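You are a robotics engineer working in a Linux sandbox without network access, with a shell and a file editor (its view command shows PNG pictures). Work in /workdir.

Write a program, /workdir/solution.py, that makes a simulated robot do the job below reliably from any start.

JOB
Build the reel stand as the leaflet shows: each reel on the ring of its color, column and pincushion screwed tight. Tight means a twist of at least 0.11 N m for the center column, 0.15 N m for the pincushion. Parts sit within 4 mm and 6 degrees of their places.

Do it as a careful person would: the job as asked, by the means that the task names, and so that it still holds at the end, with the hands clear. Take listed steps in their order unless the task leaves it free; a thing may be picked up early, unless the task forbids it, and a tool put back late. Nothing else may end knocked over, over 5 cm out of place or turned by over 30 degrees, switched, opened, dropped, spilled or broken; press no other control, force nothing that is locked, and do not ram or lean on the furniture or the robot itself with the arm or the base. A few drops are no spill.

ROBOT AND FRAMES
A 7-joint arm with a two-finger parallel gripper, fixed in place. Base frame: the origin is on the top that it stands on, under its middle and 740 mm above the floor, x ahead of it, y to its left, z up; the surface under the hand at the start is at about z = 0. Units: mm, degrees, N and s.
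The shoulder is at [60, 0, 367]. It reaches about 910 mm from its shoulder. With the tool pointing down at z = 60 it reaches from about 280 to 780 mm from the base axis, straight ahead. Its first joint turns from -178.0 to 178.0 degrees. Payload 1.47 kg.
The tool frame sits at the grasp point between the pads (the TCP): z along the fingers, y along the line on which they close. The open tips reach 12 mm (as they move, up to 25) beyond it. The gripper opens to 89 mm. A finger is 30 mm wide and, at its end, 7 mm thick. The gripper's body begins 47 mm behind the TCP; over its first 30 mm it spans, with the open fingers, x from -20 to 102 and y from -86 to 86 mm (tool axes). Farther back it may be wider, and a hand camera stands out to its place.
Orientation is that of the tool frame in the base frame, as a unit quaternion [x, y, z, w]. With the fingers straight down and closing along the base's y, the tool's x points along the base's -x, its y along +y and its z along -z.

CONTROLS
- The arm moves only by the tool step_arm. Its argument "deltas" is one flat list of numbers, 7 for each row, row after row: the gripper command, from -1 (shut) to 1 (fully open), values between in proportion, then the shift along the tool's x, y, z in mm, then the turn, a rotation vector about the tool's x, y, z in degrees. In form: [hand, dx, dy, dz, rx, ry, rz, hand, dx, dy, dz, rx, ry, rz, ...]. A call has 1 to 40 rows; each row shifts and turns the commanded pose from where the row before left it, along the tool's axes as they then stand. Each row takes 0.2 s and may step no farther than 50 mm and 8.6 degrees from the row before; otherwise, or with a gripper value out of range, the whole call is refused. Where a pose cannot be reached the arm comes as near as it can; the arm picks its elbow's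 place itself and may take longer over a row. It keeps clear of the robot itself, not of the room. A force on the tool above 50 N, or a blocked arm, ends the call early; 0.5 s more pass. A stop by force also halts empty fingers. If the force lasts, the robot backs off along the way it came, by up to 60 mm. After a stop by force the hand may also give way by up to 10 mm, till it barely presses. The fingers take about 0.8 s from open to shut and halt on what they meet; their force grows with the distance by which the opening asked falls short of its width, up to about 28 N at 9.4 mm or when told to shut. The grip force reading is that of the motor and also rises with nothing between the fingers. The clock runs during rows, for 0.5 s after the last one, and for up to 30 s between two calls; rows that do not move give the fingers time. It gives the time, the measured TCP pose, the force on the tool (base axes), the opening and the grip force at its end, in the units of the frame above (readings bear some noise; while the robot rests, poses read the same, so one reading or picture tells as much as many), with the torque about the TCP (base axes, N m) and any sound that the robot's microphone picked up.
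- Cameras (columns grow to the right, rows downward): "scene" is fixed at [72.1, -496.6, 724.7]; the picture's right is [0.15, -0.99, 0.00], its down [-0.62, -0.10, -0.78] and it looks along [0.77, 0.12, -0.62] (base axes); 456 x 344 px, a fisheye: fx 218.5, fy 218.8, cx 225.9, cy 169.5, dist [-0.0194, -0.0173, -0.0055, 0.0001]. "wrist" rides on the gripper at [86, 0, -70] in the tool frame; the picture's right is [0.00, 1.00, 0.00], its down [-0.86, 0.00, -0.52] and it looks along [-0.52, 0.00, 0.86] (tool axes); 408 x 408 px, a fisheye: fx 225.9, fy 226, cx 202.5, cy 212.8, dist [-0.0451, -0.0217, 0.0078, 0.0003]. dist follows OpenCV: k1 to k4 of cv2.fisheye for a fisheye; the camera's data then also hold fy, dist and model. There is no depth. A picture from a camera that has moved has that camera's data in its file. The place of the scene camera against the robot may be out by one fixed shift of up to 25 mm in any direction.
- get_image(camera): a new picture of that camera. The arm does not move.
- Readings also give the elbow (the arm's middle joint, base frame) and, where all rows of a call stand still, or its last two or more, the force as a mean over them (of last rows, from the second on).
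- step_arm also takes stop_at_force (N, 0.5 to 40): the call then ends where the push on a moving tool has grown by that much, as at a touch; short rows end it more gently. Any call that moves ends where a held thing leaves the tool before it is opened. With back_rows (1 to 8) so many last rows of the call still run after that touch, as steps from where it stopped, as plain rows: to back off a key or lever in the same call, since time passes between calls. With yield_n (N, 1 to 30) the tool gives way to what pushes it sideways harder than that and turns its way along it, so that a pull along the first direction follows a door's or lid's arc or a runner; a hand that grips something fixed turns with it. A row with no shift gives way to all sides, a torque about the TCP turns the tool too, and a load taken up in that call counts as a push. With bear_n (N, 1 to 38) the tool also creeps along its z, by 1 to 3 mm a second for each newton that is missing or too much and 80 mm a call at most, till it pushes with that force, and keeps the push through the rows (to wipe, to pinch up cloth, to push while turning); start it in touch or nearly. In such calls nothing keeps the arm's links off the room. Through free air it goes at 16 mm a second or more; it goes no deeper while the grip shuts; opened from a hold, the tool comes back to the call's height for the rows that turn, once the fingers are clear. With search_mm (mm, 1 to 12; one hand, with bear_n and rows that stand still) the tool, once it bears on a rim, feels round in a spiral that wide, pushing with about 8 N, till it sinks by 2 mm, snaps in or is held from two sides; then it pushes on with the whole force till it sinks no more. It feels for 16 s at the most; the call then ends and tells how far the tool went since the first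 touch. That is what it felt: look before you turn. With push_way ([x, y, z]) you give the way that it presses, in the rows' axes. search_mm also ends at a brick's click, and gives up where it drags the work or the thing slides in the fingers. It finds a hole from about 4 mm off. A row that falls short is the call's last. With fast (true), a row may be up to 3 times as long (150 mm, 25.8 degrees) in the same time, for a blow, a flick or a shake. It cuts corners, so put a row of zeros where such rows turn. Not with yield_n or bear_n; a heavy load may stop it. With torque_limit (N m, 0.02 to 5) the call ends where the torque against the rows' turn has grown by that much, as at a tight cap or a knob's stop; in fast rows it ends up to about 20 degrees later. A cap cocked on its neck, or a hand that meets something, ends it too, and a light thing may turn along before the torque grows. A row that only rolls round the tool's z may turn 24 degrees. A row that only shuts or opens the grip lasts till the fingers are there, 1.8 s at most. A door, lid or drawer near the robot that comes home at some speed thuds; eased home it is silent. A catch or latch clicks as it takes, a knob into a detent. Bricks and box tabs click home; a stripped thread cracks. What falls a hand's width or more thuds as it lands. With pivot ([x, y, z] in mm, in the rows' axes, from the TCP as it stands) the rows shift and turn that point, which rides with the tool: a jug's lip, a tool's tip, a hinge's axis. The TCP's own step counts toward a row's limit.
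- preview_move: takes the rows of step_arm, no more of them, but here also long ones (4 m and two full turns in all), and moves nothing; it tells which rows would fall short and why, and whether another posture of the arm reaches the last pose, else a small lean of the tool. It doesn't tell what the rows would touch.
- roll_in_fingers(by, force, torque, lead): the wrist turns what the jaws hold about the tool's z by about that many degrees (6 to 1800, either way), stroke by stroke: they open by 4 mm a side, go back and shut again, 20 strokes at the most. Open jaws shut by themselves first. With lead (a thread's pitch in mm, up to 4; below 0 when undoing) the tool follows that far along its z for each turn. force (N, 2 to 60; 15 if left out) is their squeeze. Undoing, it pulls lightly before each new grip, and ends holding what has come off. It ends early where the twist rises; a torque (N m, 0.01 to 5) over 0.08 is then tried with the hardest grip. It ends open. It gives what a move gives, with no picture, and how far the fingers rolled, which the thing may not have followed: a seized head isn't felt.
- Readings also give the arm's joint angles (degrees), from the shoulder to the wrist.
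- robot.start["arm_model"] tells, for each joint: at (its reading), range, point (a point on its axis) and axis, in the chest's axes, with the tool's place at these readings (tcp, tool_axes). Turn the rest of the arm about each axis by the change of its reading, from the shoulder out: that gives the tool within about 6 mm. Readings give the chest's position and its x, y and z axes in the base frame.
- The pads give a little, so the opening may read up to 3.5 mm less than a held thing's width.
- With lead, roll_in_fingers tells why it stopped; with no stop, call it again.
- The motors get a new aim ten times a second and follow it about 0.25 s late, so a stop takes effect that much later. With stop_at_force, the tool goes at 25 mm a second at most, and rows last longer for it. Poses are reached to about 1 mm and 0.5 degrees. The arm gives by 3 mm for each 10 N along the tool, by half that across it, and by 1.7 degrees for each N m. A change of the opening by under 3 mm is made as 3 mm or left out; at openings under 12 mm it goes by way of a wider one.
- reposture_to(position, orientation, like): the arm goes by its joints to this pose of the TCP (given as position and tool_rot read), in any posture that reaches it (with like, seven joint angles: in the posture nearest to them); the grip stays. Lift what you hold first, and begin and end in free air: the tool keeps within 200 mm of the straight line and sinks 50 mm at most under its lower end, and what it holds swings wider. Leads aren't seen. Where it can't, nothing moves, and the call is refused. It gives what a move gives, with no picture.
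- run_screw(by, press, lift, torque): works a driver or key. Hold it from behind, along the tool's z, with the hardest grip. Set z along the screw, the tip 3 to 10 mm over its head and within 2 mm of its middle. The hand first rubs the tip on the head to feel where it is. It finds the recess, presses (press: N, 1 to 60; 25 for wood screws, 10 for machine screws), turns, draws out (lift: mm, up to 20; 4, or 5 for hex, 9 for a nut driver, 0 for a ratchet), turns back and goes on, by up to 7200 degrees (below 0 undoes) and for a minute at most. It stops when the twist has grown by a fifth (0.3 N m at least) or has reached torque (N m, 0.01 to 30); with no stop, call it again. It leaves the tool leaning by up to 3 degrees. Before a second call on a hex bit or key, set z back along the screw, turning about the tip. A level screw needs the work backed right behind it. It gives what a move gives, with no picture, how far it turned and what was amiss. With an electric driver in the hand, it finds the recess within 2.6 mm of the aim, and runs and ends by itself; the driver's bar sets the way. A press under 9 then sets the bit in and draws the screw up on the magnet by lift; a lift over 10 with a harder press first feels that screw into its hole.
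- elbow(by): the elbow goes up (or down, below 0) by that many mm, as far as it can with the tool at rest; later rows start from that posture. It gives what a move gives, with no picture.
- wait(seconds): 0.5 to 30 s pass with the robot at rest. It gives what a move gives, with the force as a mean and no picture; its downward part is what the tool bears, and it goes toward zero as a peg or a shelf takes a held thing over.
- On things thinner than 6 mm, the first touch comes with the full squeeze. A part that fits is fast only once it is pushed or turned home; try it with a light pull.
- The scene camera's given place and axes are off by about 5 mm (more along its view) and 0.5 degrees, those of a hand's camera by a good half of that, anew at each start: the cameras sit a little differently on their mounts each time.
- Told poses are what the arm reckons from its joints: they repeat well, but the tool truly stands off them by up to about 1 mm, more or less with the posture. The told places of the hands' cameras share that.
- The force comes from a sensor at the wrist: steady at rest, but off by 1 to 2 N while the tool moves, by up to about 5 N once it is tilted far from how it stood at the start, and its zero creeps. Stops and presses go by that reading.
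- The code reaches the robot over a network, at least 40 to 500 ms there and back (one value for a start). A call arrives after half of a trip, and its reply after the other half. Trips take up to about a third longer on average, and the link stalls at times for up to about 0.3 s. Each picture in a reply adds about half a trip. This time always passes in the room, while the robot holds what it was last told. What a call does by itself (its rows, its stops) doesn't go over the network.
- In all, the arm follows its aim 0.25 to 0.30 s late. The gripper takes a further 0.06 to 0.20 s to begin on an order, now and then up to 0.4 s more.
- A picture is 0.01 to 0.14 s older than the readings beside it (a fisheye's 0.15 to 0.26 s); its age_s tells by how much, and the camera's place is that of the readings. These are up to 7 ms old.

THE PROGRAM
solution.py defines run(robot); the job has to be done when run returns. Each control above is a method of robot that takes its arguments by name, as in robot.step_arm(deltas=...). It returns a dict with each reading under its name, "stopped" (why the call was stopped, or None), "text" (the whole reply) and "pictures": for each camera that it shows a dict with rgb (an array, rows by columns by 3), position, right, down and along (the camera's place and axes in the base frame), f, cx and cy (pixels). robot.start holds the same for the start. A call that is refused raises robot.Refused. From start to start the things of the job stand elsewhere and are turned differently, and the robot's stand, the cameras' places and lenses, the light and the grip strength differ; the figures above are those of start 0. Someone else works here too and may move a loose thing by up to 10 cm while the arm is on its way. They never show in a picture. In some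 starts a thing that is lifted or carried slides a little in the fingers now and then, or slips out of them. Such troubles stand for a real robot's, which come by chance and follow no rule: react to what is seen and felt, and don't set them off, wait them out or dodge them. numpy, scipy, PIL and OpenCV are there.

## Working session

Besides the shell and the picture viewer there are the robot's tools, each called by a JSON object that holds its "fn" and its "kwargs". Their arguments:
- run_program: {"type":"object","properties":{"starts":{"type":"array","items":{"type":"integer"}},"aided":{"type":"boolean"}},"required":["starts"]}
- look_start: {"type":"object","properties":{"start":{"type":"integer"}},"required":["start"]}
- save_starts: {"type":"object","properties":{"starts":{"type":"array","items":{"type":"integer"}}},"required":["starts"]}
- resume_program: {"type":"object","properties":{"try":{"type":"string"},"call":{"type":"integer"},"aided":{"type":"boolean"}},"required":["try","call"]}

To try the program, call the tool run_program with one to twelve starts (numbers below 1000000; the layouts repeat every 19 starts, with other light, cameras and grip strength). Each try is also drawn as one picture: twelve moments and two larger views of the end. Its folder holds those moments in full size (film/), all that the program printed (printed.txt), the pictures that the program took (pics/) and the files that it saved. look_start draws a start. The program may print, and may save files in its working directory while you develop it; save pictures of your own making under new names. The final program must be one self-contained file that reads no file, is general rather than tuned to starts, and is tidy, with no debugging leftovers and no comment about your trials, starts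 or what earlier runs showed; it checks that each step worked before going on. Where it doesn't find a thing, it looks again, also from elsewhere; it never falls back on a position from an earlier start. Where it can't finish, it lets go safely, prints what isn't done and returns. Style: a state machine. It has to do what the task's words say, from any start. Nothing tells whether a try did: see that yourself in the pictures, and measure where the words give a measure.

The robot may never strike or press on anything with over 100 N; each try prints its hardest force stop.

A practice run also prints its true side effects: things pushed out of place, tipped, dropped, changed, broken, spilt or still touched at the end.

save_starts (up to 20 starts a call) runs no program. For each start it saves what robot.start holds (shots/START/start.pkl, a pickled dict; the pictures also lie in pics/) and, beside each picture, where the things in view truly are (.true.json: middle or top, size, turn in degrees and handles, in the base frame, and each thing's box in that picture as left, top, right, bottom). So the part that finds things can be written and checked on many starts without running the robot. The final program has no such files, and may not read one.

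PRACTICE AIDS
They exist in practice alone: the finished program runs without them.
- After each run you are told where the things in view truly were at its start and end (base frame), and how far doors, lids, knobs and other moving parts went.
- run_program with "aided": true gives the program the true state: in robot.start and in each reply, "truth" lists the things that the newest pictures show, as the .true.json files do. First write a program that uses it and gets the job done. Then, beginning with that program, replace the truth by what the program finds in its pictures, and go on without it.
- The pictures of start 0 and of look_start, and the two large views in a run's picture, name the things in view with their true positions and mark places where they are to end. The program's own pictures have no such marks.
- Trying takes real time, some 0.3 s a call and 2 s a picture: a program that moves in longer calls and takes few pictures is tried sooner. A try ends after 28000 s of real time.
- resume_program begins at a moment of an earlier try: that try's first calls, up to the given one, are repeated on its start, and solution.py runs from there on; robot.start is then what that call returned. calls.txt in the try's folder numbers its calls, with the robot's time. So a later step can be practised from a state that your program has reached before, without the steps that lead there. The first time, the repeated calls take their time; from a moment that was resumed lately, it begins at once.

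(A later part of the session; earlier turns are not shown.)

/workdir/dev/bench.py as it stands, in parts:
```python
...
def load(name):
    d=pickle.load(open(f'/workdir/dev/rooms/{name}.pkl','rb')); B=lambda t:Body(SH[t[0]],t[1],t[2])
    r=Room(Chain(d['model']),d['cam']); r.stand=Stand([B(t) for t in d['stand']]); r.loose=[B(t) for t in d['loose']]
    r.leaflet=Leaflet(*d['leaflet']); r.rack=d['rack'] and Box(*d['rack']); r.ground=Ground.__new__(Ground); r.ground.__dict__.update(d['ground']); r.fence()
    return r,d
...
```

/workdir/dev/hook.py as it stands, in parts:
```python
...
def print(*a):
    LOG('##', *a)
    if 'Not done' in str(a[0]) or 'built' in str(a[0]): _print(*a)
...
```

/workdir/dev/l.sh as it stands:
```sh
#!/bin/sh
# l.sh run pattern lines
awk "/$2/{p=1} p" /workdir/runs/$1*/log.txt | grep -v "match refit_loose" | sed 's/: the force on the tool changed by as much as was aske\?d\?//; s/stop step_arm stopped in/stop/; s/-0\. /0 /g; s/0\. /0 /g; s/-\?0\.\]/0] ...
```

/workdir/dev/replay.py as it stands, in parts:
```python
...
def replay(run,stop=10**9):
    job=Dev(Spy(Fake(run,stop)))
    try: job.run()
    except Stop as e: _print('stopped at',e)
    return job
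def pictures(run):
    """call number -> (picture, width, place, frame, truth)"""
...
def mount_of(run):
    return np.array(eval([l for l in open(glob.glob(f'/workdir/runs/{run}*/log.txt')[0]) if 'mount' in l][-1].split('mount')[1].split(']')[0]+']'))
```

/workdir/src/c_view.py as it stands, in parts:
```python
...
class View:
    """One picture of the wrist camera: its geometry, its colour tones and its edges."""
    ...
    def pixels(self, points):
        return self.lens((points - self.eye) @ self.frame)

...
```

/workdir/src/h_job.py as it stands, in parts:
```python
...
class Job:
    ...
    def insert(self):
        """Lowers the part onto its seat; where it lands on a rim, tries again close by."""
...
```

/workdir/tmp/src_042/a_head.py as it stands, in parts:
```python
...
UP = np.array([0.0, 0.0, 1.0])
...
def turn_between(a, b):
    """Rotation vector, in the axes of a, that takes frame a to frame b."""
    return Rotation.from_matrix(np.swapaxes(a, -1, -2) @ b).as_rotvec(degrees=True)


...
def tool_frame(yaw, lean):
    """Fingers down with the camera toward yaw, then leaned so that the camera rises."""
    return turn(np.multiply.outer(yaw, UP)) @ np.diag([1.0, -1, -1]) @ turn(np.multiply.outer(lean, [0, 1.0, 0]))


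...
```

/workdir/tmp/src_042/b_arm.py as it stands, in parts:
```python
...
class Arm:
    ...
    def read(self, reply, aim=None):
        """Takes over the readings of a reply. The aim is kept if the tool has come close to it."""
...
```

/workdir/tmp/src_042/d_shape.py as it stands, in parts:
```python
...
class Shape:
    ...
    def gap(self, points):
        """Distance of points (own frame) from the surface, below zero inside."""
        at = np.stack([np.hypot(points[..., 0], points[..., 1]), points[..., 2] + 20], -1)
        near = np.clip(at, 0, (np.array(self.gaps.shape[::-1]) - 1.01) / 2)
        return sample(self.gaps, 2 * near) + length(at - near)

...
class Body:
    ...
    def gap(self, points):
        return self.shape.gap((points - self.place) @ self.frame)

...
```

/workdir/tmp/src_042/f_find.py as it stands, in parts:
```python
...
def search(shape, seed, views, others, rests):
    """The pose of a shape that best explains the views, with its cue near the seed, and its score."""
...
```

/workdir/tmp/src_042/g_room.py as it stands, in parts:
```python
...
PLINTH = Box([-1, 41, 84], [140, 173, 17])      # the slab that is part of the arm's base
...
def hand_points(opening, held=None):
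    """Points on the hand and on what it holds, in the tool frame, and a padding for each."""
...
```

```bash
cd /workdir; dev/l.sh 042_start90 "insert thimble" 45; echo ------; dev/l.sh 042_start87 "begin_step thimble" 40
```

```text
[726 1042s] insert thimble
 inhand [0 0 0] [0 0 0] m 0.12 T[-0.8 -0.3 0.2] tilt 0/0
 stand [-0.5 0 ] 0.00 m 0.80 True T[-0.8 0.2 -0.4] tilt 0/0
 inhand [ 0 0 -1.5] [0 0 0] m 0.12 T[-0.7 -0.2 1.1] tilt 0/0
 stand [ 0.4 -0.4] -0.10 m 0.65 True T[-0.4 -0.1 -0.4] tilt 0/0
 lower: mouth [0 0] above 5.20
 inhand [ 0 0 0] [0 0 0] m 0.04 T[-0.4 -0.1 1.4] tilt 0/0
 inhand [ 0 0 0] [0 0 0] m 0.11 T[-0.6 0 1.1] tilt 0/0
 stand [0 0.1] -0.00 m 0.64 True T[-0.4 0 -0.4] tilt 0/0
 lower: mouth [0 0] above 4.70
 inhand [ 0 0 0] [0 0 0] m 0.04 T[-0.6 -0.1 0.9] tilt 0/0
 inhand [ 0 0 0] [0 0 0] m 0.11 T[-0.5 0.2 1.4] tilt 0/0
 stand [0.1 0.1] -0.20 m 0.64 True T[-0.4 0.1 -0.4] tilt 0/0
 inhand [0 0 0] [0 0 0] m 0.13 T[-0.7 -0.4 1.1] tilt 0/0
 stand [-0.5 -0.2] -0.30 m 0.55 True T[-0.8 -0.2 -0.4] tilt 0/0
 lower: mouth [-3. -0.1] above 5.10
 inhand [ 0 0 0] [0 0 0] m 0.07 T[0.1 0.4 1.3] tilt 0/0
 inhand [ 0 0 0] [0 0 0] m 0.10 T[0.1 0.1 0.9] tilt 0/0
 stand [ 0.1 0 ] -0.10 m 0.63 True T[-0.7 -0.2 -0.4] tilt 0/0
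 inhand [0 0 0] [0 0 0] m 0.16 T[-0.9 0.2 0.8] tilt 0/0
 stand [0.2 0.2] 0.10 m 0.65 True T[-0.5 0 -0.4] tilt 0/0
 stop row 9 [165.9 230.3 65.9] [-2.9 0.1 -1.8] [-0.01, 0.03, 0.02] 18.90
 lower: mouth [3. 0.1] above 13.40
 inhand [0 0 0] [0 0 0] m 0.08 T[-0.4 -0.6 1.1] tilt 0/0
 inhand [0 0 0] [0 0 0] m 0.09 T[-0.3 0 1.1] tilt 0/0
 stand [-0.2 0 ] 0.20 m 0.58 True T[-0.7 0 -0.4] tilt 0/0
 inhand [ 0 0 0] [0 0 0] m 0.11 T[-0.3 -0.4 0.8] tilt 0/0
 stand [-0.1 0.2] -0.10 m 0.61 True T[-0.8 0.2 -0.4] tilt 0/0
 stop row 10 [163.3 232.9 63.4] [-0.6 -2.2 -1.2] [-0.12, -0.08, 0.04] 18.90
 lower: mouth [-0.1 3. ] above 10.90
 inhand [ 0 0 0] [0 0 0] m 0.08 T[-0.3 -0.2 0.9] tilt 0/0
 inhand [0 0 0] [0 0 0] m 0.11 T[-0.7 0 1.7] tilt 0/0
 stand [ 0.1 0 ] -0.10 m 0.66 True T[-0.7 0.1 -0.4] tilt 0/0
 inhand [ 0 0 0] [0 0 0] m 0.15 T[-0.7 0 1.7] tilt 0/0
 stand [ 0 -0.5] 0.00 m 0.64 True T[-0.7 -0.3 -0.4] tilt 0/0
 lower: mouth [ 0.1 -3. ] above 5.00
 inhand [0 0 0] [0 0 0] m 0.05 T[-0.3 0.3 1.2] tilt 0/0
 inhand [ 0 0 0] [ 0 0 0] m 0.16 T[-0.3 0.3 1.2] tilt 0/0
 stand [0 0] 0.00 m 0.37 False T[-0.7 -0.3 -0.4] tilt 0/0
 find foot [(0.69, [229, 230, 13], 0), (0.2, [406, 73, 13], 0)]
 stand [0 0] -0.00 m 0.85 True T[-0.8 0.2 -0.4] tilt 0/0
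## thimble: the stand has moved
[803 1130s] recover thimble
[805 1135s] set_down thimble
 inhand [0 0 0] [ 0 0 0] m 0.55 T[-0.4 0 1.5] tilt 20/20
------
[695 1160s] begin_step thimble
[695 1160s] locate thimble
 stand [-0.6 0 ] 0.10 m 0.90 True T[-0.6 -0.6 -0.4] tilt 0/0
 find thimble [(0.6, [443, -137, 15], 22), (0.43, [407, -151, 17], 97), (0.42, [395, -184, 19], 0)]
[707 1181s] pick thimble
 part [ 443.1 -137. 14.8] T[290.1 -48. -4.2] tilt 22/0
Traceback (most recent call last):
 File "solution.py", line 1891, in run
 try: state = state()
 ~~~~~^^
 File "solution.py", line 1912, in pick
 r = Job.pick(self); LOG(' held', self.held.middle, round(angle(self.held.axis, -UP), 1), 'w', self.arm.width, 'purpose', self.purpose, self.arm.joint
 ^^^^^^^^^^^^^^^^
AttributeError: 'NoneType' object has no attribute 'middle'

## thimble: 'NoneType' object has no attribute 'middle'
[707 1181s] recover thimble
 letgo [ -8. 6. -10 162. -4. -8. 5.]
[711 1190s] locate thimble
 find thimble [(0.5, [438, -126, 35], 97), (0.5, [384, -194, 19], 0), (0.49, [382, -180, 35], 96)]
[724 1209s] locate thimble
[724 1209s] seek thimble
 find thimble [(0.52, [626, 54, 34], 99), (0.49, [448, -137, 9], 96), (0.46, [622, 67, 37], 0)]
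[735 1227s] locate thimble
 find thimble [(0.21, [671, 78, 7], 84), (0.2, [644, 112, 13], 23), (0.2, [658, 60, 37], 91)]
[746 1247s] locate thimble
[746 1247s] seek thimble
 find thimble [(0.5, [448, -130, 11], 0), (0.46, [153, -90, 19], 0), (0.45, [430, -125, 8], 95)]
[756 1262s] locate thimble
 find thimble [(0.46, [153, -89, 19], 0), (0.1, [138, -119, 37], 0), (0.05, [147, -51, 17], 95)]
[766 1277s] pick thimble
 part [153.5 -89.4 19. ] T[ 0.5 -0.4 0 ] tilt 0/0
 match pick thimble 0.16
 held [ 9.7 0 17.6] 30.00 w 18.80 purpose 0 [-31. 3. 0 164. -18. 42. -8.]
[780 1304s] insert thimble
 inhand [0 0 0] [0 0 0] m 0.30 T[-0.8 1. -0.7] tilt 0/2
 stand [ 0.6 -0.1] -0.30 m 0.77 True T[ 0 -0.7 -0.4] tilt 0/0
 inhand [0 0 0] [ 0 0 0] m 0.25 T[-0.6 0.4 -0.2] tilt 0/2
 stand [-0.1 0.3] 0.40 m 0.63 True T[-0.1 -0.4 -0.4] tilt 0/0
 stop row 15 [314.6 82.3 57.4] [ 0.1 0.3 -1.2] [-0.07, -0.01, 0.0] 18.80
```

```bash
cd /workdir; python3 dev/calls.py 042_start90 730 752; cat dev/calls.py; cat dev/replay.py; grep -n "loose" runs/042_start87/log.txt | head -3 | cut -c1-700; ls runs/042_start87 runs/042_start87/pics | head -30
```

```text
730 repo 165.1 229.8 162.6 | 66 -25 -1 172 -1 33 -116 | 18.9 0 0 -1 
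731 repo 164.6 229.9 133.0 | 66 -16 -1 173 0 23 -116 | 18.9 0 0 -1 
732 step 165.1 229.7 109.0 | 66 -8 -1 173 -1 16 -116 | 18.9 0 0 -1 
733 step 164.9 229.7 109.0 | 66 -8 -1 173 -1 16 -116 | 18.9 0 0 -1 
735 step 164.0 229.9 81.2 | 67 1 -1 172 0 7 -116 | 18.9 0 0 -1 
736 step 164.0 229.8 81.4 | 67 1 -1 172 0 7 -116 | 18.9 -1 0 -1 
738 step 164.1 229.7 78.7 | 67 2 -1 172 0 6 -116 | 18.9 -1 0 -1 
739 step 164.2 229.8 57.7 | 66 10 0 171 0 0 -117 | 18.9 0 0 -1 
740 step 164.3 229.9 57.7 | 66 10 0 171 0 0 -117 | 18.9 0 0 -1 
742 step 164.0 229.6 78.4 | 66 2 0 172 0 6 -116 | 18.9 0 0 -1 
743 step 164.1 230.0 78.4 | 66 2 0 172 0 6 -116 | 18.9 -1 0 -1 
745 step 164.0 230.0 79.4 | 66 2 0 172 0 6 -116 | 18.9 0 0 -1 
746 step 164.1 229.9 57.2 | 66 10 0 171 0 0 -116 | 18.9 0 0 -2 
747 step 164.1 229.9 57.2 | 66 10 0 171 0 0 -116 | 18.9 0 0 -2 
749 step 164.0 229.9 79.6 | 65 2 0 172 0 6 -116 | 18.9 0 0 -2 
750 step 164.2 230.2 79.7 | 65 2 0 172 0 6 -116 | 18.9 0 0 -2 
752 step 161.9 230.6 79.4 | 65 2 1 172 0 6 -115 | 18.9 0 0 -1 
import sys,pickle,glob,numpy as np
run,a,b=sys.argv[1],int(sys.argv[2]),int(sys.argv[3]); every=int(sys.argv[4]) if len(sys.argv)>4 else 1
start,rec=pickle.load(open(glob.glob(f'/workdir/runs/{run}*/rec.pkl')[0],'rb')); n=0
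for name,r in rec:
    if isinstance(r,str):
        if a<=n<=b: print('refused',name)
        continue
    n+=1
    if a<=n<=b and 'position' in r and (n%every==0 or name!='step_arm' or r['stopped']): print(n,name[:4],*np.round(r['position'],1),'|',*np.round(r['joint angles']).astype(int),'|',r['width'],*np.round(r['contact_force']).astype(int),(r['stopped'] or '')[8:50])
"""replay(run) runs the current source on the recorded replies; stop=call number raises Stop and returns the job."""
import sys,os,glob,pickle; os.environ['REPLAY']='1'
sys.path.insert(0,'/workdir/dev'); from mont import mont
exec(''.join(open(f).read() for f in sorted(glob.glob('/workdir/src/*.py'))+['/workdir/dev/hook.py']))
exec(open('/workdir/dev/data.py').read().split("def draw")[1].split("NAMES")[0].join(["def draw",""]))
View.__init__.__defaults__=(np.array([.135,-.24]),)
class Stop(BaseException): pass
class Fake:
    class Refused(Exception): pass
    def __init__(s,run,stop=10**9):
        s.start,s.rec=pickle.load(open(glob.glob(f'/workdir/runs/{run}*/rec.pkl')[0],'rb')); s.k=0; s.n=0; s.stop=stop
    def __getattr__(s,name):
        def call(**k):
            if s.n>=s.stop or s.k>=len(s.rec) or s.rec[s.k][0]!=name: raise Stop(f'{s.n} {name}')
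            r=s.rec[s.k][1]; s.k+=1
            if isinstance(r,str): raise s.Refused(r)
            s.n+=1
            if r.get('pictures'): r=dict(r,pictures={c:dict(p,rgb=cv2.imdecode(p['rgb'],1)) for c,p in r['pictures'].items()})
            return r
        return call
def replay(run,stop=10**9):
    job=Dev(Spy(Fake(run,stop)))
    try: job.run()
    except Stop as e: _print('stopped at',e)
    return job
def pictures(run):
    """call number -> (picture, width, place, frame, truth)"""
    f=Fake(run); out={}; n=0; last=f.start
    for name,r in f.rec:
        if isinstance(r,str): continue
        n+=1
        if 'width' in r: last=r
        if r.get('pictures'):
            p=r['pictures']['wrist']; out[n]=(dict(p,rgb=cv2.imdecode(p['rgb'],1)),last['width'],np.array(last['position']),Rotation.from_quat(last['tool_rot']).as_matrix(),r.get('truth'))
    return out
def mount_of(run):
    return np.array(eval([l for l in open(glob.glob(f'/workdir/runs/{run}*/log.txt')[0]) if 'mount' in l][-1].split('mount')[1].split(']')[0]+']'))
14:  loose [('pinc', [214, -55, 31], 0), ('top ', [181, -172, 26], 0), ('gree', [680, 169, 19], 94), ('red ', [511, 185, 31], 0), ('blue', [469, 266, 28], 14), ('rod', [594, 198, 51], 0), ('rod', [559, 163, 51], 1), ('rod', [523, 127, 52], 0), ('cent', [215, -266, 21], 90), ('thim', [450, -129, 11], 0)]
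17:   match refit_loose top plate 0.90
29:   match refit_loose green reel 0.87
runs/042_start87:
calls.txt
film
film.png
held.pkl
log.txt
pics
printed.txt
rec.pkl
solution.py

runs/042_start87/pics:
000_scene.json
000_scene.png
000_wrist.json
000_wrist.png
002_wrist.json
002_wrist.png
011_wrist.json
011_wrist.png
014_wrist.json
014_wrist.png
018_wrist.json
018_wrist.png
023_wrist.json
023_wrist.png
027_wrist.json
027_wrist.png
031_wrist.json
031_wrist.png
```

```bash
cd /workdir; python3 - <<'E'
import pickle
start,rec=pickle.load(open('runs/042_start90/rec.pkl','rb')); n=0
for name,r in rec:
    if isinstance(r,str): continue
    n+=1
    if n in (739,): print(r['text'])
print(start['arm_model']['range'])
E
sed -n '739p;746p' runs/042_start90/calls.txt | cut -c1-400; dev/l.sh 042_start90 "803 1130s" 90 | grep -v "inhand\|stand " | cut -c1-130
```

```text
t: 1061.8
position: [164.2, 229.8, 57.7]
tool_rot: [-0.017, 1.0, 0.0, 0.0]
contact_force: [-0.5, 0.3, -1.3]
wrist_torque: [-0.04, -0.07, 0.03]
width: 18.9
grip_force: 27.7
joint angles: [65.9, 9.5, -0.2, 170.7, 0.3, -0.3, -116.6]
elbow: [101.0, 92.0, 647.1]
joints allow a turn about the tool's z of: [0.0, -50.0]
chest position: [0.2, 0.1, 366.9]
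chest axes: [[1.0, 0.0, 0.0], [0.0, 1.0, 0.0], [0.0, 0.0, 1.0]]
[[-175.0, 175.0], [-116.0, 118.0], [-175.0, 175.0], [-3.0, 181.0], [-175.0, 175.0], [-95.0, 178.0], [-175.0, 175.0]]
739 1061.8 s step_arm
746 1070.5 s step_arm
[803 1130s] recover thimble
[805 1135s] set_down thimble
 stop row 17 [ 70.2 370.4 28.1] [-0.6 0.3 -1.1] [-0.06, -0.09, 0.03] 18.90
 letgo [ 70.1 370.2 1.8] [ 87. 26. 1. 147. -3. 6. -10]
[818 1152s] locate thimble
 find thimble [(0.76, [70, 370, 11], 0)]
[831 1168s] pick thimble
 part [ 69.8 370 11. ] T[-0.2 0 0 ] tilt 0/0
 match pick thimble 0.52
 held [ 0.7 0 16.7] 0.00 w 19.20 purpose 0 [ 85. 19. 3. 149. -4. 12. -68.]
[843 1187s] insert thimble
 lower: mouth [0 0] above 4.80
 lower: mouth [0 0] above 4.80
 find foot [(0.66, [230, 230, 13], 0), (0.19, [406, 71, 13], 0)]
[881 1231s] recover thimble
[883 1237s] insert thimble
 lower: mouth [0 0] above 4.70
 lower: mouth [0 0] above 4.60
 find foot [(0.68, [229, 230, 13], 0), (0.19, [406, 74, 13], 0)]
[917 1279s] recover thimble
[919 1284s] set_down thimble
 stop row 18 [ 70.2 369.5 27.9] [-0.8 0.6 -0.9] [-0.09, -0.12, 0.04] 18.90
 letgo [ 69.6 370.1 1.7] [ 85. 26. 2. 147. -6. 7. -36.]
[932 1301s] locate thimble
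 find thimble [(0.73, [70, 370, 11], 0)]
[944 1315s] pick thimble
 part [ 69.9 370.3 11. ] T[-0.1 0.3 0 ] tilt 0/0
 match pick thimble 0.65
 held [-0.5 0 16.7] 0.20 w 18.90 purpose 0 [ 88. 19. 0 149. -2. 12. 94.]
[956 1333s] insert thimble
 lower: mouth [0 0] above 2.30
 letgo [164.4 230 28.5] [ 64. 10 2. 171. 1. -1. -121.]
[974 1358s] check thimble
 match check thimble 0.57
## thimble: in place, 1.7 mm and 0.1 degrees off
 rods [ 0.1 -0.2] T[-0.4 -0.1 -0.5] tilt 0/0 [-0.2 0.1] T[ 0.2 -0.3 -0.5] tilt 0/0 [ 0.2 -0.6] T[ 0.1 0.4 -0.5] tilt 0/0
[986 1372s] begin_step top plate
[986 1372s] locate top plate
 find top plate [(0.89, [250, -55, 26], 0)]
[998 1386s] pick top plate
 part [249.8 -54.8 26. ] T[-0.2 0.2 0 ] tilt 0/0
 match pick top plate 0.85
 held [ 6. 0 24.5] 15.10 w 32.40 purpose 1 [-19. -3. 2. 170 2. 27. 1.]
[1010 1404s] set_down top plate
 stop row 19 [ 310.9 -269.5 34.5] [-0.6 0.7 -1.3] [-0.14, -0.05, 0.07] 32.40
 letgo [ 310.3 -269.4 1.1] [-43. 28. -2. 135. -8. 31. -12.]
[1024 1424s] locate top plate
 find top plate [(0.88, [310, -268, 9], 0)]
[1037 1441s] pick top plate
 part [ 310 -268.4 9. ] T[0 0.6 0 ] tilt 0/0
 match pick top plate 0.94
 held [-0.8 0 23.1] 0.10 w 33.30 purpose 0 [-40 18. -6. 149. 8. 13. 74.]
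```

```bash
cd /workdir; cat > solution.py <<'E'
import numpy as np
def run(robot):
    print(robot.start['position'])
    r = robot.preview_move(deltas=[-1,0,0,2,0,0,0]*5); print(r['text'])
    r = robot.step_arm(deltas=[-1,0,0,2,0,0,0]*2, stop_at_force=3); print(r['position'], r['stopped'], r['joint angles'])
    r = robot.step_arm(deltas=[-1,0,0,-30,0,0,0]); print(r['position'])
    for rz in (10,20,30,45):
        r = robot.preview_move(deltas=[-1,0,0,0,0,0,-rz, -1,0,0,30,0,0,0]+[-1,0,0,3,0,0,0]*10); print(rz, r['text'][:400])
E
```

```text
(no output)
```

{"fn": "resume_program", "kwargs": {"try": "042_start90", "call": 739, "aided": true}}

```text
start 90: the program ran to its end; ended at 1064 s after 7 calls; force stops 0; side effects: rs thimble is still touched; picture: runs/043_start90/film.png
truly, at the start (base frame, mm): brass rod middle [280.0, 510.0, 52.0], turned 90.0 degrees; cotton reel middle [174.0, 466.0, 31.0], turned -152.0 degrees; brass rod middle [280.0, 460.0, 52.0], turned 90.0 degrees; cotton reel middle [241.0, 390.0, 31.0], turned -136.0 degrees; brass rod middle [280.0, 410.0, 52.0], turned 90.0 degrees; cotton reel middle [215.0, 584.0, 17.0], turned -173.0 degrees; top plate middle [250.0, -55.0, 26.0], turned -90.0 degrees; thimble middle [178.0, -5.0, 19.0], turned 90.0 degrees; center column middle [373.0, -11.0, 13.0], turned 144.0 degrees; pincushion middle [357.0, 86.0, 28.0], turned 11.0 degrees; stand foot middle [230.0, 230.0, 21.0], turned -90.0 degrees; reel board middle [240.0, 460.0, 16.0], turned -90.0 degrees; small neck band middle [400.0, 548.0, 2.0], its own corners [[365.0, 468.0, 1.0], [431.0, 468.0, 1.0], [434.0, 469.0, 2.0], [367.0, 468.0, 3.0]], 56% lying open; top parts board middle [250.0, -10.0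, 9.0], turned -90.0 degrees
truly, at the end (base frame, mm): cotton reel middle [209.0, 266.0, 49.0], turned -31.0 degrees; cotton reel middle [271.0, 230.0, 49.0], turned -137.0 degrees; cotton reel middle [209.0, 195.0, 49.0], turned -115.0 degrees; top plate middle [250.0, -55.0, 26.0], turned -90.0 degrees; thimble middle [165.0, 230.0, 71.0], turned 12.0 degrees; center column middle [230.0, 230.0, 71.0], turned -149.0 degrees; pincushion middle [357.0, 86.0, 28.0], turned 11.0 degrees; stand foot middle [230.0, 230.0, 21.0], turned -90.0 degrees; reel board middle [240.0, 460.0, 16.0], turned -90.0 degrees; top parts board middle [250.0, -10.0, 9.0], turned -90.0 degrees; small neck band middle [400.0, 548.0, 2.0], its own corners [[365.0, 468.0, 1.0], [431.0, 468.0, 1.0], [434.0, 469.0, 2.0], [367.0, 468.0, 3.0]], 56% lying open; stand leaflet middle [505.0, -8.0, 133.0], turned -94.0 degrees
[164.2, 229.8, 57.6]
every row is in reach
[164.2, 229.9, 57.6] None [65.9, 9.5, -0.2, 170.7, 0.3, -0.3, -116.6]
[163.8, 229.1, 87.3]
10 would fall short: row 8, 9, 10, 11, 12 (row 8: the arm would meet the robot's body; short by 4.0 mm and 0.0 degrees; no clear posture reaches the last pose from here; it does with the tool turned by [-13.0, 8.0, 0.0] degrees about the base axes)
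20 would fall short: row 10, 11, 12 (row 10: the arm would meet the robot's body; short by 6.0 mm and 0.0 degrees; no clear posture reaches the last pose from here; it does with the tool turned by [-14.0, 6.0, 0.0] degrees about the base axes)
30 would fall short: row 10, 11, 12 (row 10: the arm would meet the robot's body; short by 6.0 mm and 0.0 degrees; no clear posture reaches the last pose from here; it does with the tool turned by [-15.0, 3.0, 0.0] degrees about the base axes)
45 would fall short: row 10, 11, 12 (row 10: the arm would meet the robot's body; short by 6.0 mm and 0.0 degrees; no clear posture reaches the last pose from here; it does with the tool turned by [-15.0, 0.0, 0.0] degrees about the base axes)
```

```bash
cd /workdir; cat > solution.py <<'E'
import numpy as np
def run(robot):
    def go(tag, rows, **k):
        r = robot.step_arm(deltas=rows, **k); print(tag, r['position'], r['stopped'], r['joint angles'], r['contact_force'], [l for l in r['text'].split('\n') if ':' not in l or 'short' in l])
    go('plain 2x2', [-1,0,0,2,0,0,0]*2)
    go('up', [-1,0,0,-10,0,0,0])
    go('down 14', [-1,0,0,2,0,0,0]*7)
    go('up', [-1,0,0,-10,0,0,0])
    go('turn', [-1,0,0,0,0,0,-20])
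    go('down 14', [-1,0,0,2,0,0,0]*7, stop_at_force=3)
    go('up', [-1,0,0,-10,0,0,0])
    go('turn', [-1,0,0,0,0,0,20]*2)
    go('down 14', [-1,0,0,2,0,0,0]*7, stop_at_force=3)
E
```

```text
(no output)
```

{"fn": "resume_program", "kwargs": {"try": "042_start90", "call": 739}}

```text
start 90: the program ran to its end; ended at 1074 s after 9 calls; force stops 0; side effects: rs thimble is still touched; picture: runs/044_start90/film.png
truly, at the start (base frame, mm): brass rod middle [280.0, 510.0, 52.0], turned 90.0 degrees; cotton reel middle [174.0, 466.0, 31.0], turned -152.0 degrees; brass rod middle [280.0, 460.0, 52.0], turned 90.0 degrees; cotton reel middle [241.0, 390.0, 31.0], turned -136.0 degrees; brass rod middle [280.0, 410.0, 52.0], turned 90.0 degrees; cotton reel middle [215.0, 584.0, 17.0], turned -173.0 degrees; top plate middle [250.0, -55.0, 26.0], turned -90.0 degrees; thimble middle [178.0, -5.0, 19.0], turned 90.0 degrees; center column middle [373.0, -11.0, 13.0], turned 144.0 degrees; pincushion middle [357.0, 86.0, 28.0], turned 11.0 degrees; stand foot middle [230.0, 230.0, 21.0], turned -90.0 degrees; reel board middle [240.0, 460.0, 16.0], turned -90.0 degrees; small neck band middle [400.0, 548.0, 2.0], its own corners [[365.0, 468.0, 1.0], [431.0, 468.0, 1.0], [434.0, 469.0, 2.0], [367.0, 468.0, 3.0]], 56% lying open; top parts board middle [250.0, -10.0, 9.0], turned -90.0 degrees
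truly, at the end (base frame, mm): cotton reel middle [209.0, 266.0, 49.0], turned -31.0 degrees; cotton reel middle [271.0, 230.0, 49.0], turned -137.0 degrees; cotton reel middle [209.0, 195.0, 49.0], turned -115.0 degrees; top plate middle [250.0, -55.0, 26.0], turned -90.0 degrees; thimble middle [164.0, 230.0, 42.0], turned -7.0 degrees; center column middle [230.0, 230.0, 71.0], turned -149.0 degrees; pincushion middle [357.0, 86.0, 28.0], turned 11.0 degrees; stand foot middle [230.0, 230.0, 21.0], turned -90.0 degrees; reel board middle [240.0, 460.0, 16.0], turned -90.0 degrees; top parts board middle [250.0, -10.0, 9.0], turned -90.0 degrees; small neck band middle [400.0, 548.0, 2.0], its own corners [[365.0, 468.0, 1.0], [431.0, 468.0, 1.0], [434.0, 469.0, 2.0], [367.0, 468.0, 3.0]], 56% lying open; stand leaflet middle [505.0, -8.0, 133.0], turned -94.0 degrees
plain 2x2 [164.2, 229.9, 57.6] None [65.9, 9.5, -0.2, 170.7, 0.3, -0.3, -116.6] [-0.5, 0.4, -1.4] []
up [163.9, 229.3, 66.7] None [66.0, 6.3, -0.3, 171.3, 0.1, 2.4, -116.4] [-0.4, 0.3, -1.2] []
down 14 [164.2, 229.7, 57.5] None [65.8, 9.6, -0.2, 170.8, 0.0, -0.3, -116.3] [-0.4, 0.2, -1.0] []
up [164.1, 229.7, 67.2] None [65.7, 6.1, -0.2, 171.3, -0.2, 2.5, -116.2] [-0.4, 0.3, -1.2] []
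turn [164.2, 229.7, 67.2] None [60.9, 6.2, 2.4, 171.2, -7.8, 2.5, -130.8] [-0.3, 0.1, -1.3] []
down 14 [164.6, 229.7, 53.8] None [64.4, 10.9, -1.5, 170.3, -9.5, -1.3, -129.4] [-0.6, -1.7, 11.4] []
up [164.0, 229.2, 63.2] None [61.8, 7.6, 1.0, 171.0, -9.3, 1.2, -129.7] [-0.4, 0.4, -1.3] []
turn [164.1, 229.4, 62.9] None [67.3, 7.7, -0.3, 171.0, 5.1, 1.3, -100.1] [-0.3, 0.3, -1.4] []
down 14 [163.8, 230.2, 58.1] None [66.7, 9.4, 0.5, 170.7, 5.2, 0.0, -100.2] [-0.5, 0.2, -1.2] []
```

```bash
cd /workdir; cat > tmp/t63.py <<'E'
import pickle,glob,numpy as np
for f in sorted(glob.glob('runs/0[234]*/rec.pkl')):
    start,rec=pickle.load(open(f,'rb')); n=0; last=None; out=[]
    for name,r in rec:
        if isinstance(r,str): continue
        n+=1
        if 'joint angles' not in r: continue
        j=r['joint angles']
        if last is not None and name=='step_arm':
            a=last['joint angles']
            if a[5]*j[5]<0 and abs(j[5]-a[5])>1 or abs(j[5])<0.8 and abs(j[5]-a[5])>1.5: out.append(f"{n}:{a[5]:.1f}>{j[5]:.1f}(J2 {j[1]:.0f} J5 {j[4]:.0f}{' stop' if r['stopped'] else ''})")
        last=r
    if out: print(f.split('/')[1],*out[:7])
E
python3 tmp/t63.py | cut -c1-260
```

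```text
020_start1 453:5.3>-0.4(J2 4 J5 7) 460:-3.8>6.4(J2 -6 J5 8)
020_start19 377:10.7>-5.0(J2 12 J5 -2) 382:-5.1>6.1(J2 -1 J5 -1) 544:4.4>-3.6(J2 26 J5 6) 553:-2.8>9.8(J2 8 J5 4)
020_start6 527:5.8>0.4(J2 6 J5 3) 528:0.4>-8.3(J2 16 J5 5) 534:-3.3>6.9(J2 -4 J5 -1) 561:6.5>-8.9(J2 18 J5 -43) 566:-8.9>2.8(J2 3 J5 -20) 652:8.8>-2.1(J2 18 J5 3) 657:-2.1>6.4(J2 8 J5 2)
020_start8 531:7.2>-6.6(J2 16 J5 8) 536:-6.8>3.5(J2 4 J5 5) 622:10.0>-0.8(J2 19 J5 5) 627:-0.9>7.0(J2 9 J5 4)
021_start10 634:6.1>-8.7(J2 16 J5 -2) 639:-8.8>2.4(J2 2 J5 -1)
021_start2 564:11.8>0.1(J2 14 J5 1) 808:11.1>-3.0(J2 12 J5 1) 813:-3.0>7.6(J2 -0 J5 -1)
021_start5 583:7.2>0.5(J2 6 J5 3 stop) 676:4.7>-4.0(J2 10 J5 -50 stop) 680:-3.9>14.5(J2 -13 J5 17) 813:5.3>-12.3(J2 17 J5 -23) 818:-12.5>0.5(J2 2 J5 -20)
021_start7 336:6.5>-4.0(J2 17 J5 3) 350:8.7>0.2(J2 24 J5 2) 353:0.2>-1.3(J2 26 J5 2) 358:-4.9>1.7(J2 20 J5 1) 629:11.4>-1.6(J2 13 J5 2) 634:-1.9>7.7(J2 2 J5 -1) 851:5.5>-13.7(J2 22 J5 -63)
021_start9 579:6.6>-8.2(J2 16 J5 -3) 584:-8.2>2.9(J2 2 J5 -2) 673:8.0>-3.5(J2 18 J5 7) 678:-2.6>6.0(J2 8 J5 5)
024_start10 379:30.3>-11.7(J2 33 J5 -0) 414:-3.9>0.8(J2 18 J5 -0) 442:-13.4>21.9(J2 -4 J5 0)
024_start11 77:9.5>-0.8(J2 20 J5 4) 80:-1.5>6.2(J2 11 J5 3)
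024_start13 647:7.8>-4.4(J2 18 J5 2) 650:-4.3>4.6(J2 6 J5 1)
024_start2 382:9.7>-1.9(J2 17 J5 -3) 385:-1.9>6.8(J2 6 J5 -2) 659:10.5>-3.1(J2 12 J5 5) 662:-3.1>7.4(J2 -0 J5 1)
026_start10 855:9.2>-1.4(J2 19 J5 3) 858:-1.4>6.6(J2 9 J5 2)
026_start11 76:9.1>-0.7(J2 21 J5 6) 79:-0.6>7.2(J2 12 J5 4)
026_start12 622:5.9>-7.4(J2 16 J5 0) 625:-7.5>3.3(J2 2 J5 1) 712:7.8>-4.1(J2 18 J5 5) 715:-4.2>4.6(J2 7 J5 4)
027_start1 557:6.2>0.1(J2 4 J5 -14) 558:0.1>-9.0(J2 14 J5 -15) 564:-3.0>7.3(J2 -6 J5 -14) 638:10.9>-2.6(J2 12 J5 0) 641:-2.6>7.9(J2 -0 J5 -0) 680:6.9>-6.3(J2 17 J5 0) 683:-6.2>3.4(J2 5 J5 0)
027_start12 635:6.4>-7.8(J2 16 J5 4) 638:-7.8>3.1(J2 2 J5 3) 724:7.8>-3.8(J2 18 J5 5) 727:-4.0>5.5(J2 7 J5 4)
027_start14 76:8.7>0.5(J2 21 J5 0 stop) 693:7.8>0.2(J2 10 J5 -1)
027_start17 616:11.4>-3.3(J2 12 J5 4) 619:-3.4>7.3(J2 -1 J5 2)
027_start3 71:8.4>-2.6(J2 19 J5 2) 74:-2.5>5.8(J2 9 J5 1)
028_start0 381:9.8>-5.0(J2 12 J5 -3) 384:-5.0>6.7(J2 -2 J5 2) 551:3.0>0.1(J2 38 J5 4 stop)
028_start18 548:7.4>-5.8(J2 16 J5 8) 551:-5.7>4.1(J2 4 J5 5) 642:10.1>-0.2(J2 20 J5 4) 645:-0.1>8.0(J2 10 J5 3)
028_start21 72:6.5>-6.2(J2 13 J5 6) 400:9.5>-2.3(J2 17 J5 -1) 403:-2.3>6.5(J2 6 J5 -0) 676:10.9>-3.0(J2 12 J5 6) 679:-3.2>7.3(J2 0 J5 0) 1091:2.2>-8.5(J2 21 J5 3) 1094:-8.1>0.0(J2 11 J5 4)
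028_start28 727:8.3>-3.4(J2 18 J5 2) 730:-3.0>5.7(J2 7 J5 2)
028_start3 71:7.9>-2.7(J2 19 J5 -1) 74:-2.8>5.5(J2 9 J5 -2)
031_start59 72:6.4>-6.0(J2 13 J5 9) 445:9.7>-2.0(J2 17 J5 1) 448:-2.0>6.6(J2 6 J5 1) 758:10.9>-3.1(J2 12 J5 1) 761:-3.3>7.1(J2 0 J5 0)
031_start61 754:8.0>-3.8(J2 18 J5 7) 757:-3.8>5.1(J2 7 J5 5)
031_start63 516:5.7>0.3(J2 6 J5 1) 517:0.3>-8.1(J2 15 J5 3) 525:-2.8>7.0(J2 -4 J5 -9) 646:9.0>-1.9(J2 19 J5 3) 649:-1.9>6.4(J2 8 J5 2)
031_start64 649:11.0>-0.8(J2 13 J5 4) 652:-0.9>8.9(J2 1 J5 0)
031_start65 621:7.3>-6.3(J2 16 J5 3) 624:-6.4>3.9(J2 4 J5 1) 712:10.1>-0.5(J2 19 J5 0) 715:-0.5>7.2(J2 10 J5 -0)
032_start66 844:8.1>-3.8(J2 18 J5 4) 847:-3.7>5.1(J2 7 J5 2)
032_start67 740:9.4>-1.4(J2 19 J5 3) 743:-1.3>6.7(J2 9 J5 2)
032_start68 70:9.2>-0.4(J2 21 J5 3) 73:-1.0>6.5(J2 11 J5 2)
032_start69 629:6.4>-7.6(J2 16 J5 3) 632:-7.6>3.0(J2 3 J5 3)
032_start70 699:7.6>-4.7(J2 18 J5 4) 702:-4.7>4.6(J2 6 J5 3)
032_start71 733:6.7>-0.6(J2 10 J5 3) 739:-0.4>15.0(J2 -8 J5 -1)
034_start74 648:10.7>-3.6(J2 12 J5 2) 651:-3.6>7.1(J2 -0 J5 -1)
034_start75 616:7.4>-5.6(J2 17 J5 6) 619:-5.7>4.3(J2 4 J5 3) 731:10.3>-0.2(J2 20 J5 3) 734:-0.2>7.6(J2 10 J5 2)
034_start76 454:10.3>-4.7(J2 12 J5 -2) 457:-4.7>6.4(J2 -1 J5 3) 626:2.5>-0.4(J2 38 J5 -0 stop) 630:-0.3>3.9(J2 28 J5 -0)
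034_start77 710:11.0>-2.6(J2 13 J5 2) 713:-2.8>7.5(J2 0 J5 1 stop) 747:11.1>-2.6(J2 12 J5 0) 750:-2.8>7.5(J2 0 J5 0) 791:6.9>-6.8(J2 17 J5 -2) 794:-6.8>3.1(J2 5 J5 -1)
036_start78 73:6.4>-6.2(J2 13 J5 6) 409:9.4>-2.1(J2 17 J5 -3) 412:-2.1>6.6(J2 6 J5 2) 837:10.8>-3.3(J2 12 J5 4) 840:-3.4>7.1(J2 0 J5 0)
036_start79 69:8.7>-1.9(J2 19 J5 2) 72:-1.9>6.3(J2 8 J5 1) 548:2.2>-6.2(J2 23 J5 -1)
036_start80 717:8.1>-4.1(J2 18 J5 8) 720:-4.0>4.8(J2 7 J5 5)
036_start81 738:7.4>0.5(J2 5 J5 5 stop)
036_start82 579:5.7>-0.1(J2 5 J5 7) 588:-2.8>6.7(J2 -3 J5 -1) 732:9.1>-2.0(J2 19 J5 4) 735:-2.0>6.3(J2 8 J5 3)
036_start83 581:11.4>-1.5(J2 13 J5 2) 584:-1.4>8.2(J2 2 J5 0)
036_start84 637:7.5>-6.3(J2 16 J5 4) 640:-6.4>3.9(J2 4 J5 2) 730:10.0>-0.5(J2 19 J5 2) 733:-0.3>7.4(J2 10 J5 2)
036_start85 778:6.2>-8.4(J2 16 J5 -8) 781:-8.6>2.7(J2 2 J5 -2) 870:8.5>-3.1(J2 18 J5 5) 873:-3.0>5.7(J2 7 J5 3)
042_start87 73:9.2>-0.7(J2 21 J5 2) 76:-0.8>6.9(J2 11 J5 2) 711:-7.6>5.8(J2 -10 J5 -35) 869:9.9>0.1(J2 21 J5 4)
042_start90 74:9.8>0.3(J2 24 J5 2) 620:7.5>0.5(J2 7 J5 -3 stop) 739:6.1>-0.3(J2 10 J5 0) 742:-0.3>6.0(J2 2 J5 -0) 746:6.3>-0.4(J2 10 J5 -0) 749:-0.4>6.3(J2 2 J5 -0) 756:6.2>-0.3(J2 9 J5 -2)
042_start93 658:11.0>-3.1(J2 12 J5 -6) 661:-3.2>7.4(J2 -0 J5 -3)
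042_start94 586:7.6>-5.6(J2 16 J5 8) 589:-5.7>4.3(J2 4 J5 4) 679:10.2>0.3(J2 19 J5 0)
042_start95 406:10.2>-4.6(J2 12 J5 -2) 409:-4.7>6.4(J2 -1 J5 -1) 586:2.5>-0.6(J2 38 J5 2 stop) 590:-0.1>4.3(J2 28 J5 2)
042_start96 605:10.8>-2.6(J2 12 J5 0) 608:-2.7>7.7(J2 -0 J5 0) 709:6.5>-6.7(J2 17 J5 -2) 712:-6.6>3.2(J2 5 J5 -2)
042_start97 84:6.2>-6.5(J2 13 J5 3) 476:9.8>-2.8(J2 17 J5 1) 479:-2.8>5.9(J2 6 J5 1) 799:10.8>-2.8(J2 12 J5 3) 802:-2.8>7.8(J2 -0 J5 -0)
```

```bash
cd /workdir; cat src/*.py > solution.py; cat >> solution.py <<'E'
import re
def run(robot):
    import pickle
    r = robot.step_arm(deltas=[-1,0,0,-30,0,0,0]*3)
    p0 = np.array(r['position']); F0 = Rotation.from_quat(r['tool_rot']).as_matrix()
    hand, pads = hand_points(18.9)
    for (x, y, yaw, lean) in [(164,230,180,0),(164,230,200,0),(164,230,160,0),(164,230,90,0),(164,230,45,0),(180,230,200,0),(200,200,180,0),(215,180,180,0),(180,250,225,0),(130,265,270,0),(130,265,0,0),(130,250,90,0),(170,230,45,30),(170,230,225,-30),(170,230,225,-45),(150,240,45,45),(150,240,45,60)]:
        F = tool_frame(yaw, lean); goal = np.array([x, y, 150.0])
        rows = [-1, *((goal - p0) @ F0), *turn_between(F0, F)] + [-1, *((-4 * UP) @ F), 0, 0, 0] * 39
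        t = robot.preview_move(deltas=[float(v) for v in rows])['text']
        m = re.search(r'\(row (\d+): ([^;]*); short by ([\d.]+)', t)
        if not m: print(x, y, yaw, lean, t[:60]); continue
        z = 150 - 4 * (int(m[1]) - 1) + float(m[3])
        pts = np.array([x, y, z]) + hand @ F.T; g = PLINTH.gap(pts); k = (g - pads).argmin()
        print(x, y, yaw, lean, 'z', z, m[2][:30], m[3], 'gap', round(g[k] - pads[k], 1), hand[k].round())
E
```

```text
(no output)
```

{"fn": "resume_program", "kwargs": {"try": "042_start90", "call": 739}}

```text
start 90: the program ran to its end; ended at 1065 s after 18 calls; force stops 0; side effects: rs thimble is still touched; picture: runs/045_start90/film.png
truly, at the start (base frame, mm): brass rod middle [280.0, 510.0, 52.0], turned 90.0 degrees; cotton reel middle [174.0, 466.0, 31.0], turned -152.0 degrees; brass rod middle [280.0, 460.0, 52.0], turned 90.0 degrees; cotton reel middle [241.0, 390.0, 31.0], turned -136.0 degrees; brass rod middle [280.0, 410.0, 52.0], turned 90.0 degrees; cotton reel middle [215.0, 584.0, 17.0], turned -173.0 degrees; top plate middle [250.0, -55.0, 26.0], turned -90.0 degrees; thimble middle [178.0, -5.0, 19.0], turned 90.0 degrees; center column middle [373.0, -11.0, 13.0], turned 144.0 degrees; pincushion middle [357.0, 86.0, 28.0], turned 11.0 degrees; stand foot middle [230.0, 230.0, 21.0], turned -90.0 degrees; reel board middle [240.0, 460.0, 16.0], turned -90.0 degrees; small neck band middle [400.0, 548.0, 2.0], its own corners [[365.0, 468.0, 1.0], [431.0, 468.0, 1.0], [434.0, 469.0, 2.0], [367.0, 468.0, 3.0]], 56% lying open; top parts board middle [250.0, -10.0, 9.0], turned -90.0 degrees
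truly, at the end (base frame, mm): brass rod middle [209.0, 194.0, 54.0], turned 20.0 degrees; cotton reel middle [209.0, 266.0, 49.0], turned -31.0 degrees; cotton reel middle [271.0, 230.0, 49.0], turned -137.0 degrees; cotton reel middle [209.0, 195.0, 49.0], turned -115.0 degrees; top plate middle [250.0, -55.0, 26.0], turned -90.0 degrees; thimble middle [165.0, 230.0, 131.0], turned 12.0 degrees; center column middle [230.0, 230.0, 71.0], turned -149.0 degrees; pincushion middle [357.0, 86.0, 28.0], turned 11.0 degrees; stand foot middle [230.0, 230.0, 21.0], turned -90.0 degrees; reel board middle [240.0, 460.0, 16.0], turned -90.0 degrees; top parts board middle [250.0, -10.0, 9.0], turned -90.0 degrees; stand leaflet middle [505.0, -8.0, 133.0], turned -94.0 degrees; small neck band middle [400.0, 548.0, 2.0], its own corners [[365.0, 468.0, 1.0], [431.0, 468.0, 1.0], [434.0, 469.0, 2.0], [367.0, 468.0, 3.0]], 56% lying open
164 230 180 0 z 54.0 the arm would meet the robot's 4.0 gap 0.0 [ 20. -50. -47.]
164 230 200 0 z 38.0 the arm would meet the robot's 4.0 gap -10.0 [ 66. -20. -58.]
164 230 160 0 z 62.0 the arm would meet the robot's 4.0 gap -9.0 [ 19. -62. -35.]
164 230 90 0 z 57.0 the arm would meet the robot's 3.0 gap -8.0 [-19. -62. -35.]
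164 230 45 0 z 22.0 the arm would meet the robot's 4.0 gap -6.9 [-38.   0. -72.]
180 230 200 0 z 38.0 the arm would meet the robot's 4.0 gap -10.0 [ 66. -20. -58.]
200 200 180 0 z 38.0 the arm would meet the robot's 4.0 gap -10.0 [ 66. -20. -58.]
215 180 180 0 z 38.0 the arm would meet the robot's 4.0 gap -10.0 [ 91. -20. -58.]
180 250 225 0 z 38.0 the arm would meet the robot's 4.0 gap -10.0 [ 66.   7. -58.]
130 265 270 0 z 38.0 the arm would meet the robot's 4.0 gap -10.0 [ 66.   7. -58.]
130 265 0 0 z 164.0 joint 2, 7 at its end (1 is at 14.0 gap 51.4 [-15.  16.  25.]
130 250 90 0 z 22.0 the arm would meet the robot's 4.0 gap -7.0 [-38. -54. -72.]
170 230 45 30 z 150.0 the arm would meet the robot's 0.0 gap 38.3 [-15.  -9.  25.]
170 230 225 -30 z 96.0 the arm would meet the robot's 6.0 gap -11.8 [104. -20. -58.]
170 230 225 -45 z 151.0 the arm would meet the robot's 1.0 gap 12.5 [104. -20. -58.]
150 240 45 45 z 157.0 the arm would meet the robot's 7.0 gap 43.1 [-15.   9.  20.]
150 240 45 60 z 159.0 the arm would meet the robot's 9.0 gap 29.7 [-76. -24. -85.]
```

```bash
cd /workdir; cat dev/mont.py; sed -n '/^def draw/,/^NAMES/p' dev/data.py | head -20; cat > tmp/t64.py <<'E'
import sys; sys.path.insert(0,'/workdir/dev'); exec(open('/workdir/dev/replay.py').read())
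run=sys.argv[1]; P=pictures(run); a,b=int(sys.argv[2]),int(sys.argv[3]); pt=np.array(eval(sys.argv[4]),float); m=mount_of(run); ims=[]
for n in P:
    if a<=n<=b:
        v=View(P[n][0],P[n][1],m); px=v.pixels(pt).round().astype(int); im=np.pad(P[n][0]['rgb'],((100,100),(100,100),(0,0)))
        x,y=np.clip(px,0,408); ims.append(cv2.resize(im[y+40:y+160,x+40:x+160],None,fx=3,fy=3,interpolation=cv2.INTER_CUBIC))
cv2.imwrite('/workdir/tmp/m.png',np.hstack(ims[:4])[...,::-1])
E
python3 tmp/t64.py 042_start87 695 707 "[443,-137,15]"
```

```text
import sys,cv2,numpy as np
def mont(files,out,cols=3,s=1.5,crop=None):
    ims=[]
    for f in files:
        im=cv2.imread(f) if isinstance(f,str) else f
        if crop: im=im[crop[1]:crop[3],crop[0]:crop[2]]
        im=cv2.resize(im,None,fx=s,fy=s,interpolation=cv2.INTER_CUBIC)
        if isinstance(f,str): cv2.putText(im,f.split('/')[-1][:-4],(3,16),0,0.55,(0,255,255),1)
        ims.append(im)
    H=max(i.shape[0] for i in ims);W=max(i.shape[1] for i in ims)
    ims=[cv2.copyMakeBorder(i,0,H-i.shape[0],0,W-i.shape[1],0) for i in ims]
    while len(ims)%cols: ims.append(ims[0]*0)
    cv2.imwrite(out,np.vstack([np.hstack(ims[k:k+cols]) for k in range(0,len(ims),cols)]))
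if __name__=='__main__':
    cols=int(sys.argv[1]);s=float(sys.argv[2]);crop=eval(sys.argv[3])
    mont(sys.argv[4:],'tmp/a.png',cols,s,crop)
def draw(view,bodies,centre=None,half=45,zoom=4,others=()):
    c=view.pixels(bodies[0].middle if centre is None else centre)
    M=np.array([[zoom,0,zoom*(half-c[0])],[0,zoom,zoom*(half-c[1])]])
    g=view.rgb*(0.7+0.3*view.usable[...,None]); im=cv2.warpAffine(g,M,(2*half*zoom,)*2,flags=cv2.INTER_CUBIC)
    im=np.clip(im*max(1,110/(np.median(im)+1)),0,255).astype(np.uint8)[:,:,::-1].copy()
    for b in bodies:
        for p in view.pixels(b.outline(view,others)[0]): cv2.circle(im,tuple((M@[*p,1]).round().astype(int)),1,(255,255,0),-1)
    return im
def ortho(view,o,ex,ey,w,h,res,img=None):
    X,Y=np.meshgrid(np.arange(-w,w,res),np.arange(-h,h,res))
    return sample(view.rgb if img is None else img,view.pixels(np.array(o)+X[...,None]*np.array(ex)+Y[...,None]*np.array(ey)))
def bgr(a): return np.clip(a,0,255).astype(np.uint8)[:,:,::-1].copy()
NAMES={'cotton reel':None,'brass rod':ROD,'center column':COLUMN,'top plate':PLATE,'pincushion':CUSHION,'thimble':THIMBLE}Traceback (most recent call last):
  File "/workdir/tmp/t64.py", line 2, in <module>
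    run=sys.argv[1]; P=pictures(run); a,b=int(sys.argv[2]),int(sys.argv[3]); pt=np.array(eval(sys.argv[4]),float); m=mount_of(run); ims=[]
                                                                                                                     ~~~~~~~~^^^^^
  File "<string>", line 37, in mount_of
  File "<string>", line 1
    asked; the commanded  [360.7  35.4  82.4]
         ^
SyntaxError: invalid syntax
```

View /workdir/tmp/m.png

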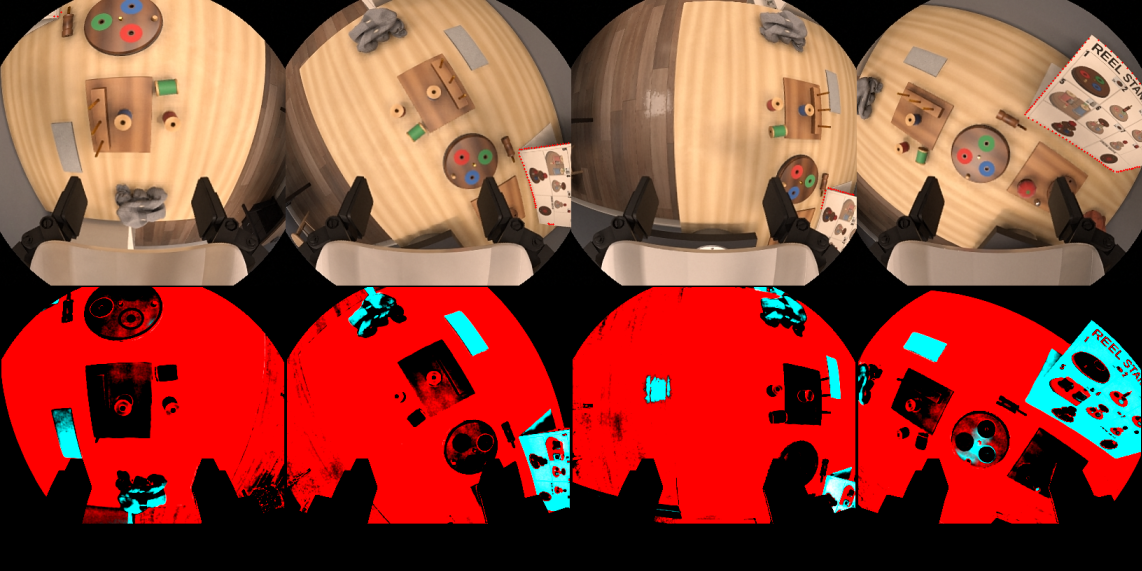

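```bash
cd /workdir; sed -i "s/if 'mount' in l\]\[-1\]/if l.startswith('  mount')][-1]/" dev/replay.py; python3 tmp/t64.py 042_start87 695 707 "[443,-137,15]"
```

```text
(no output)
```

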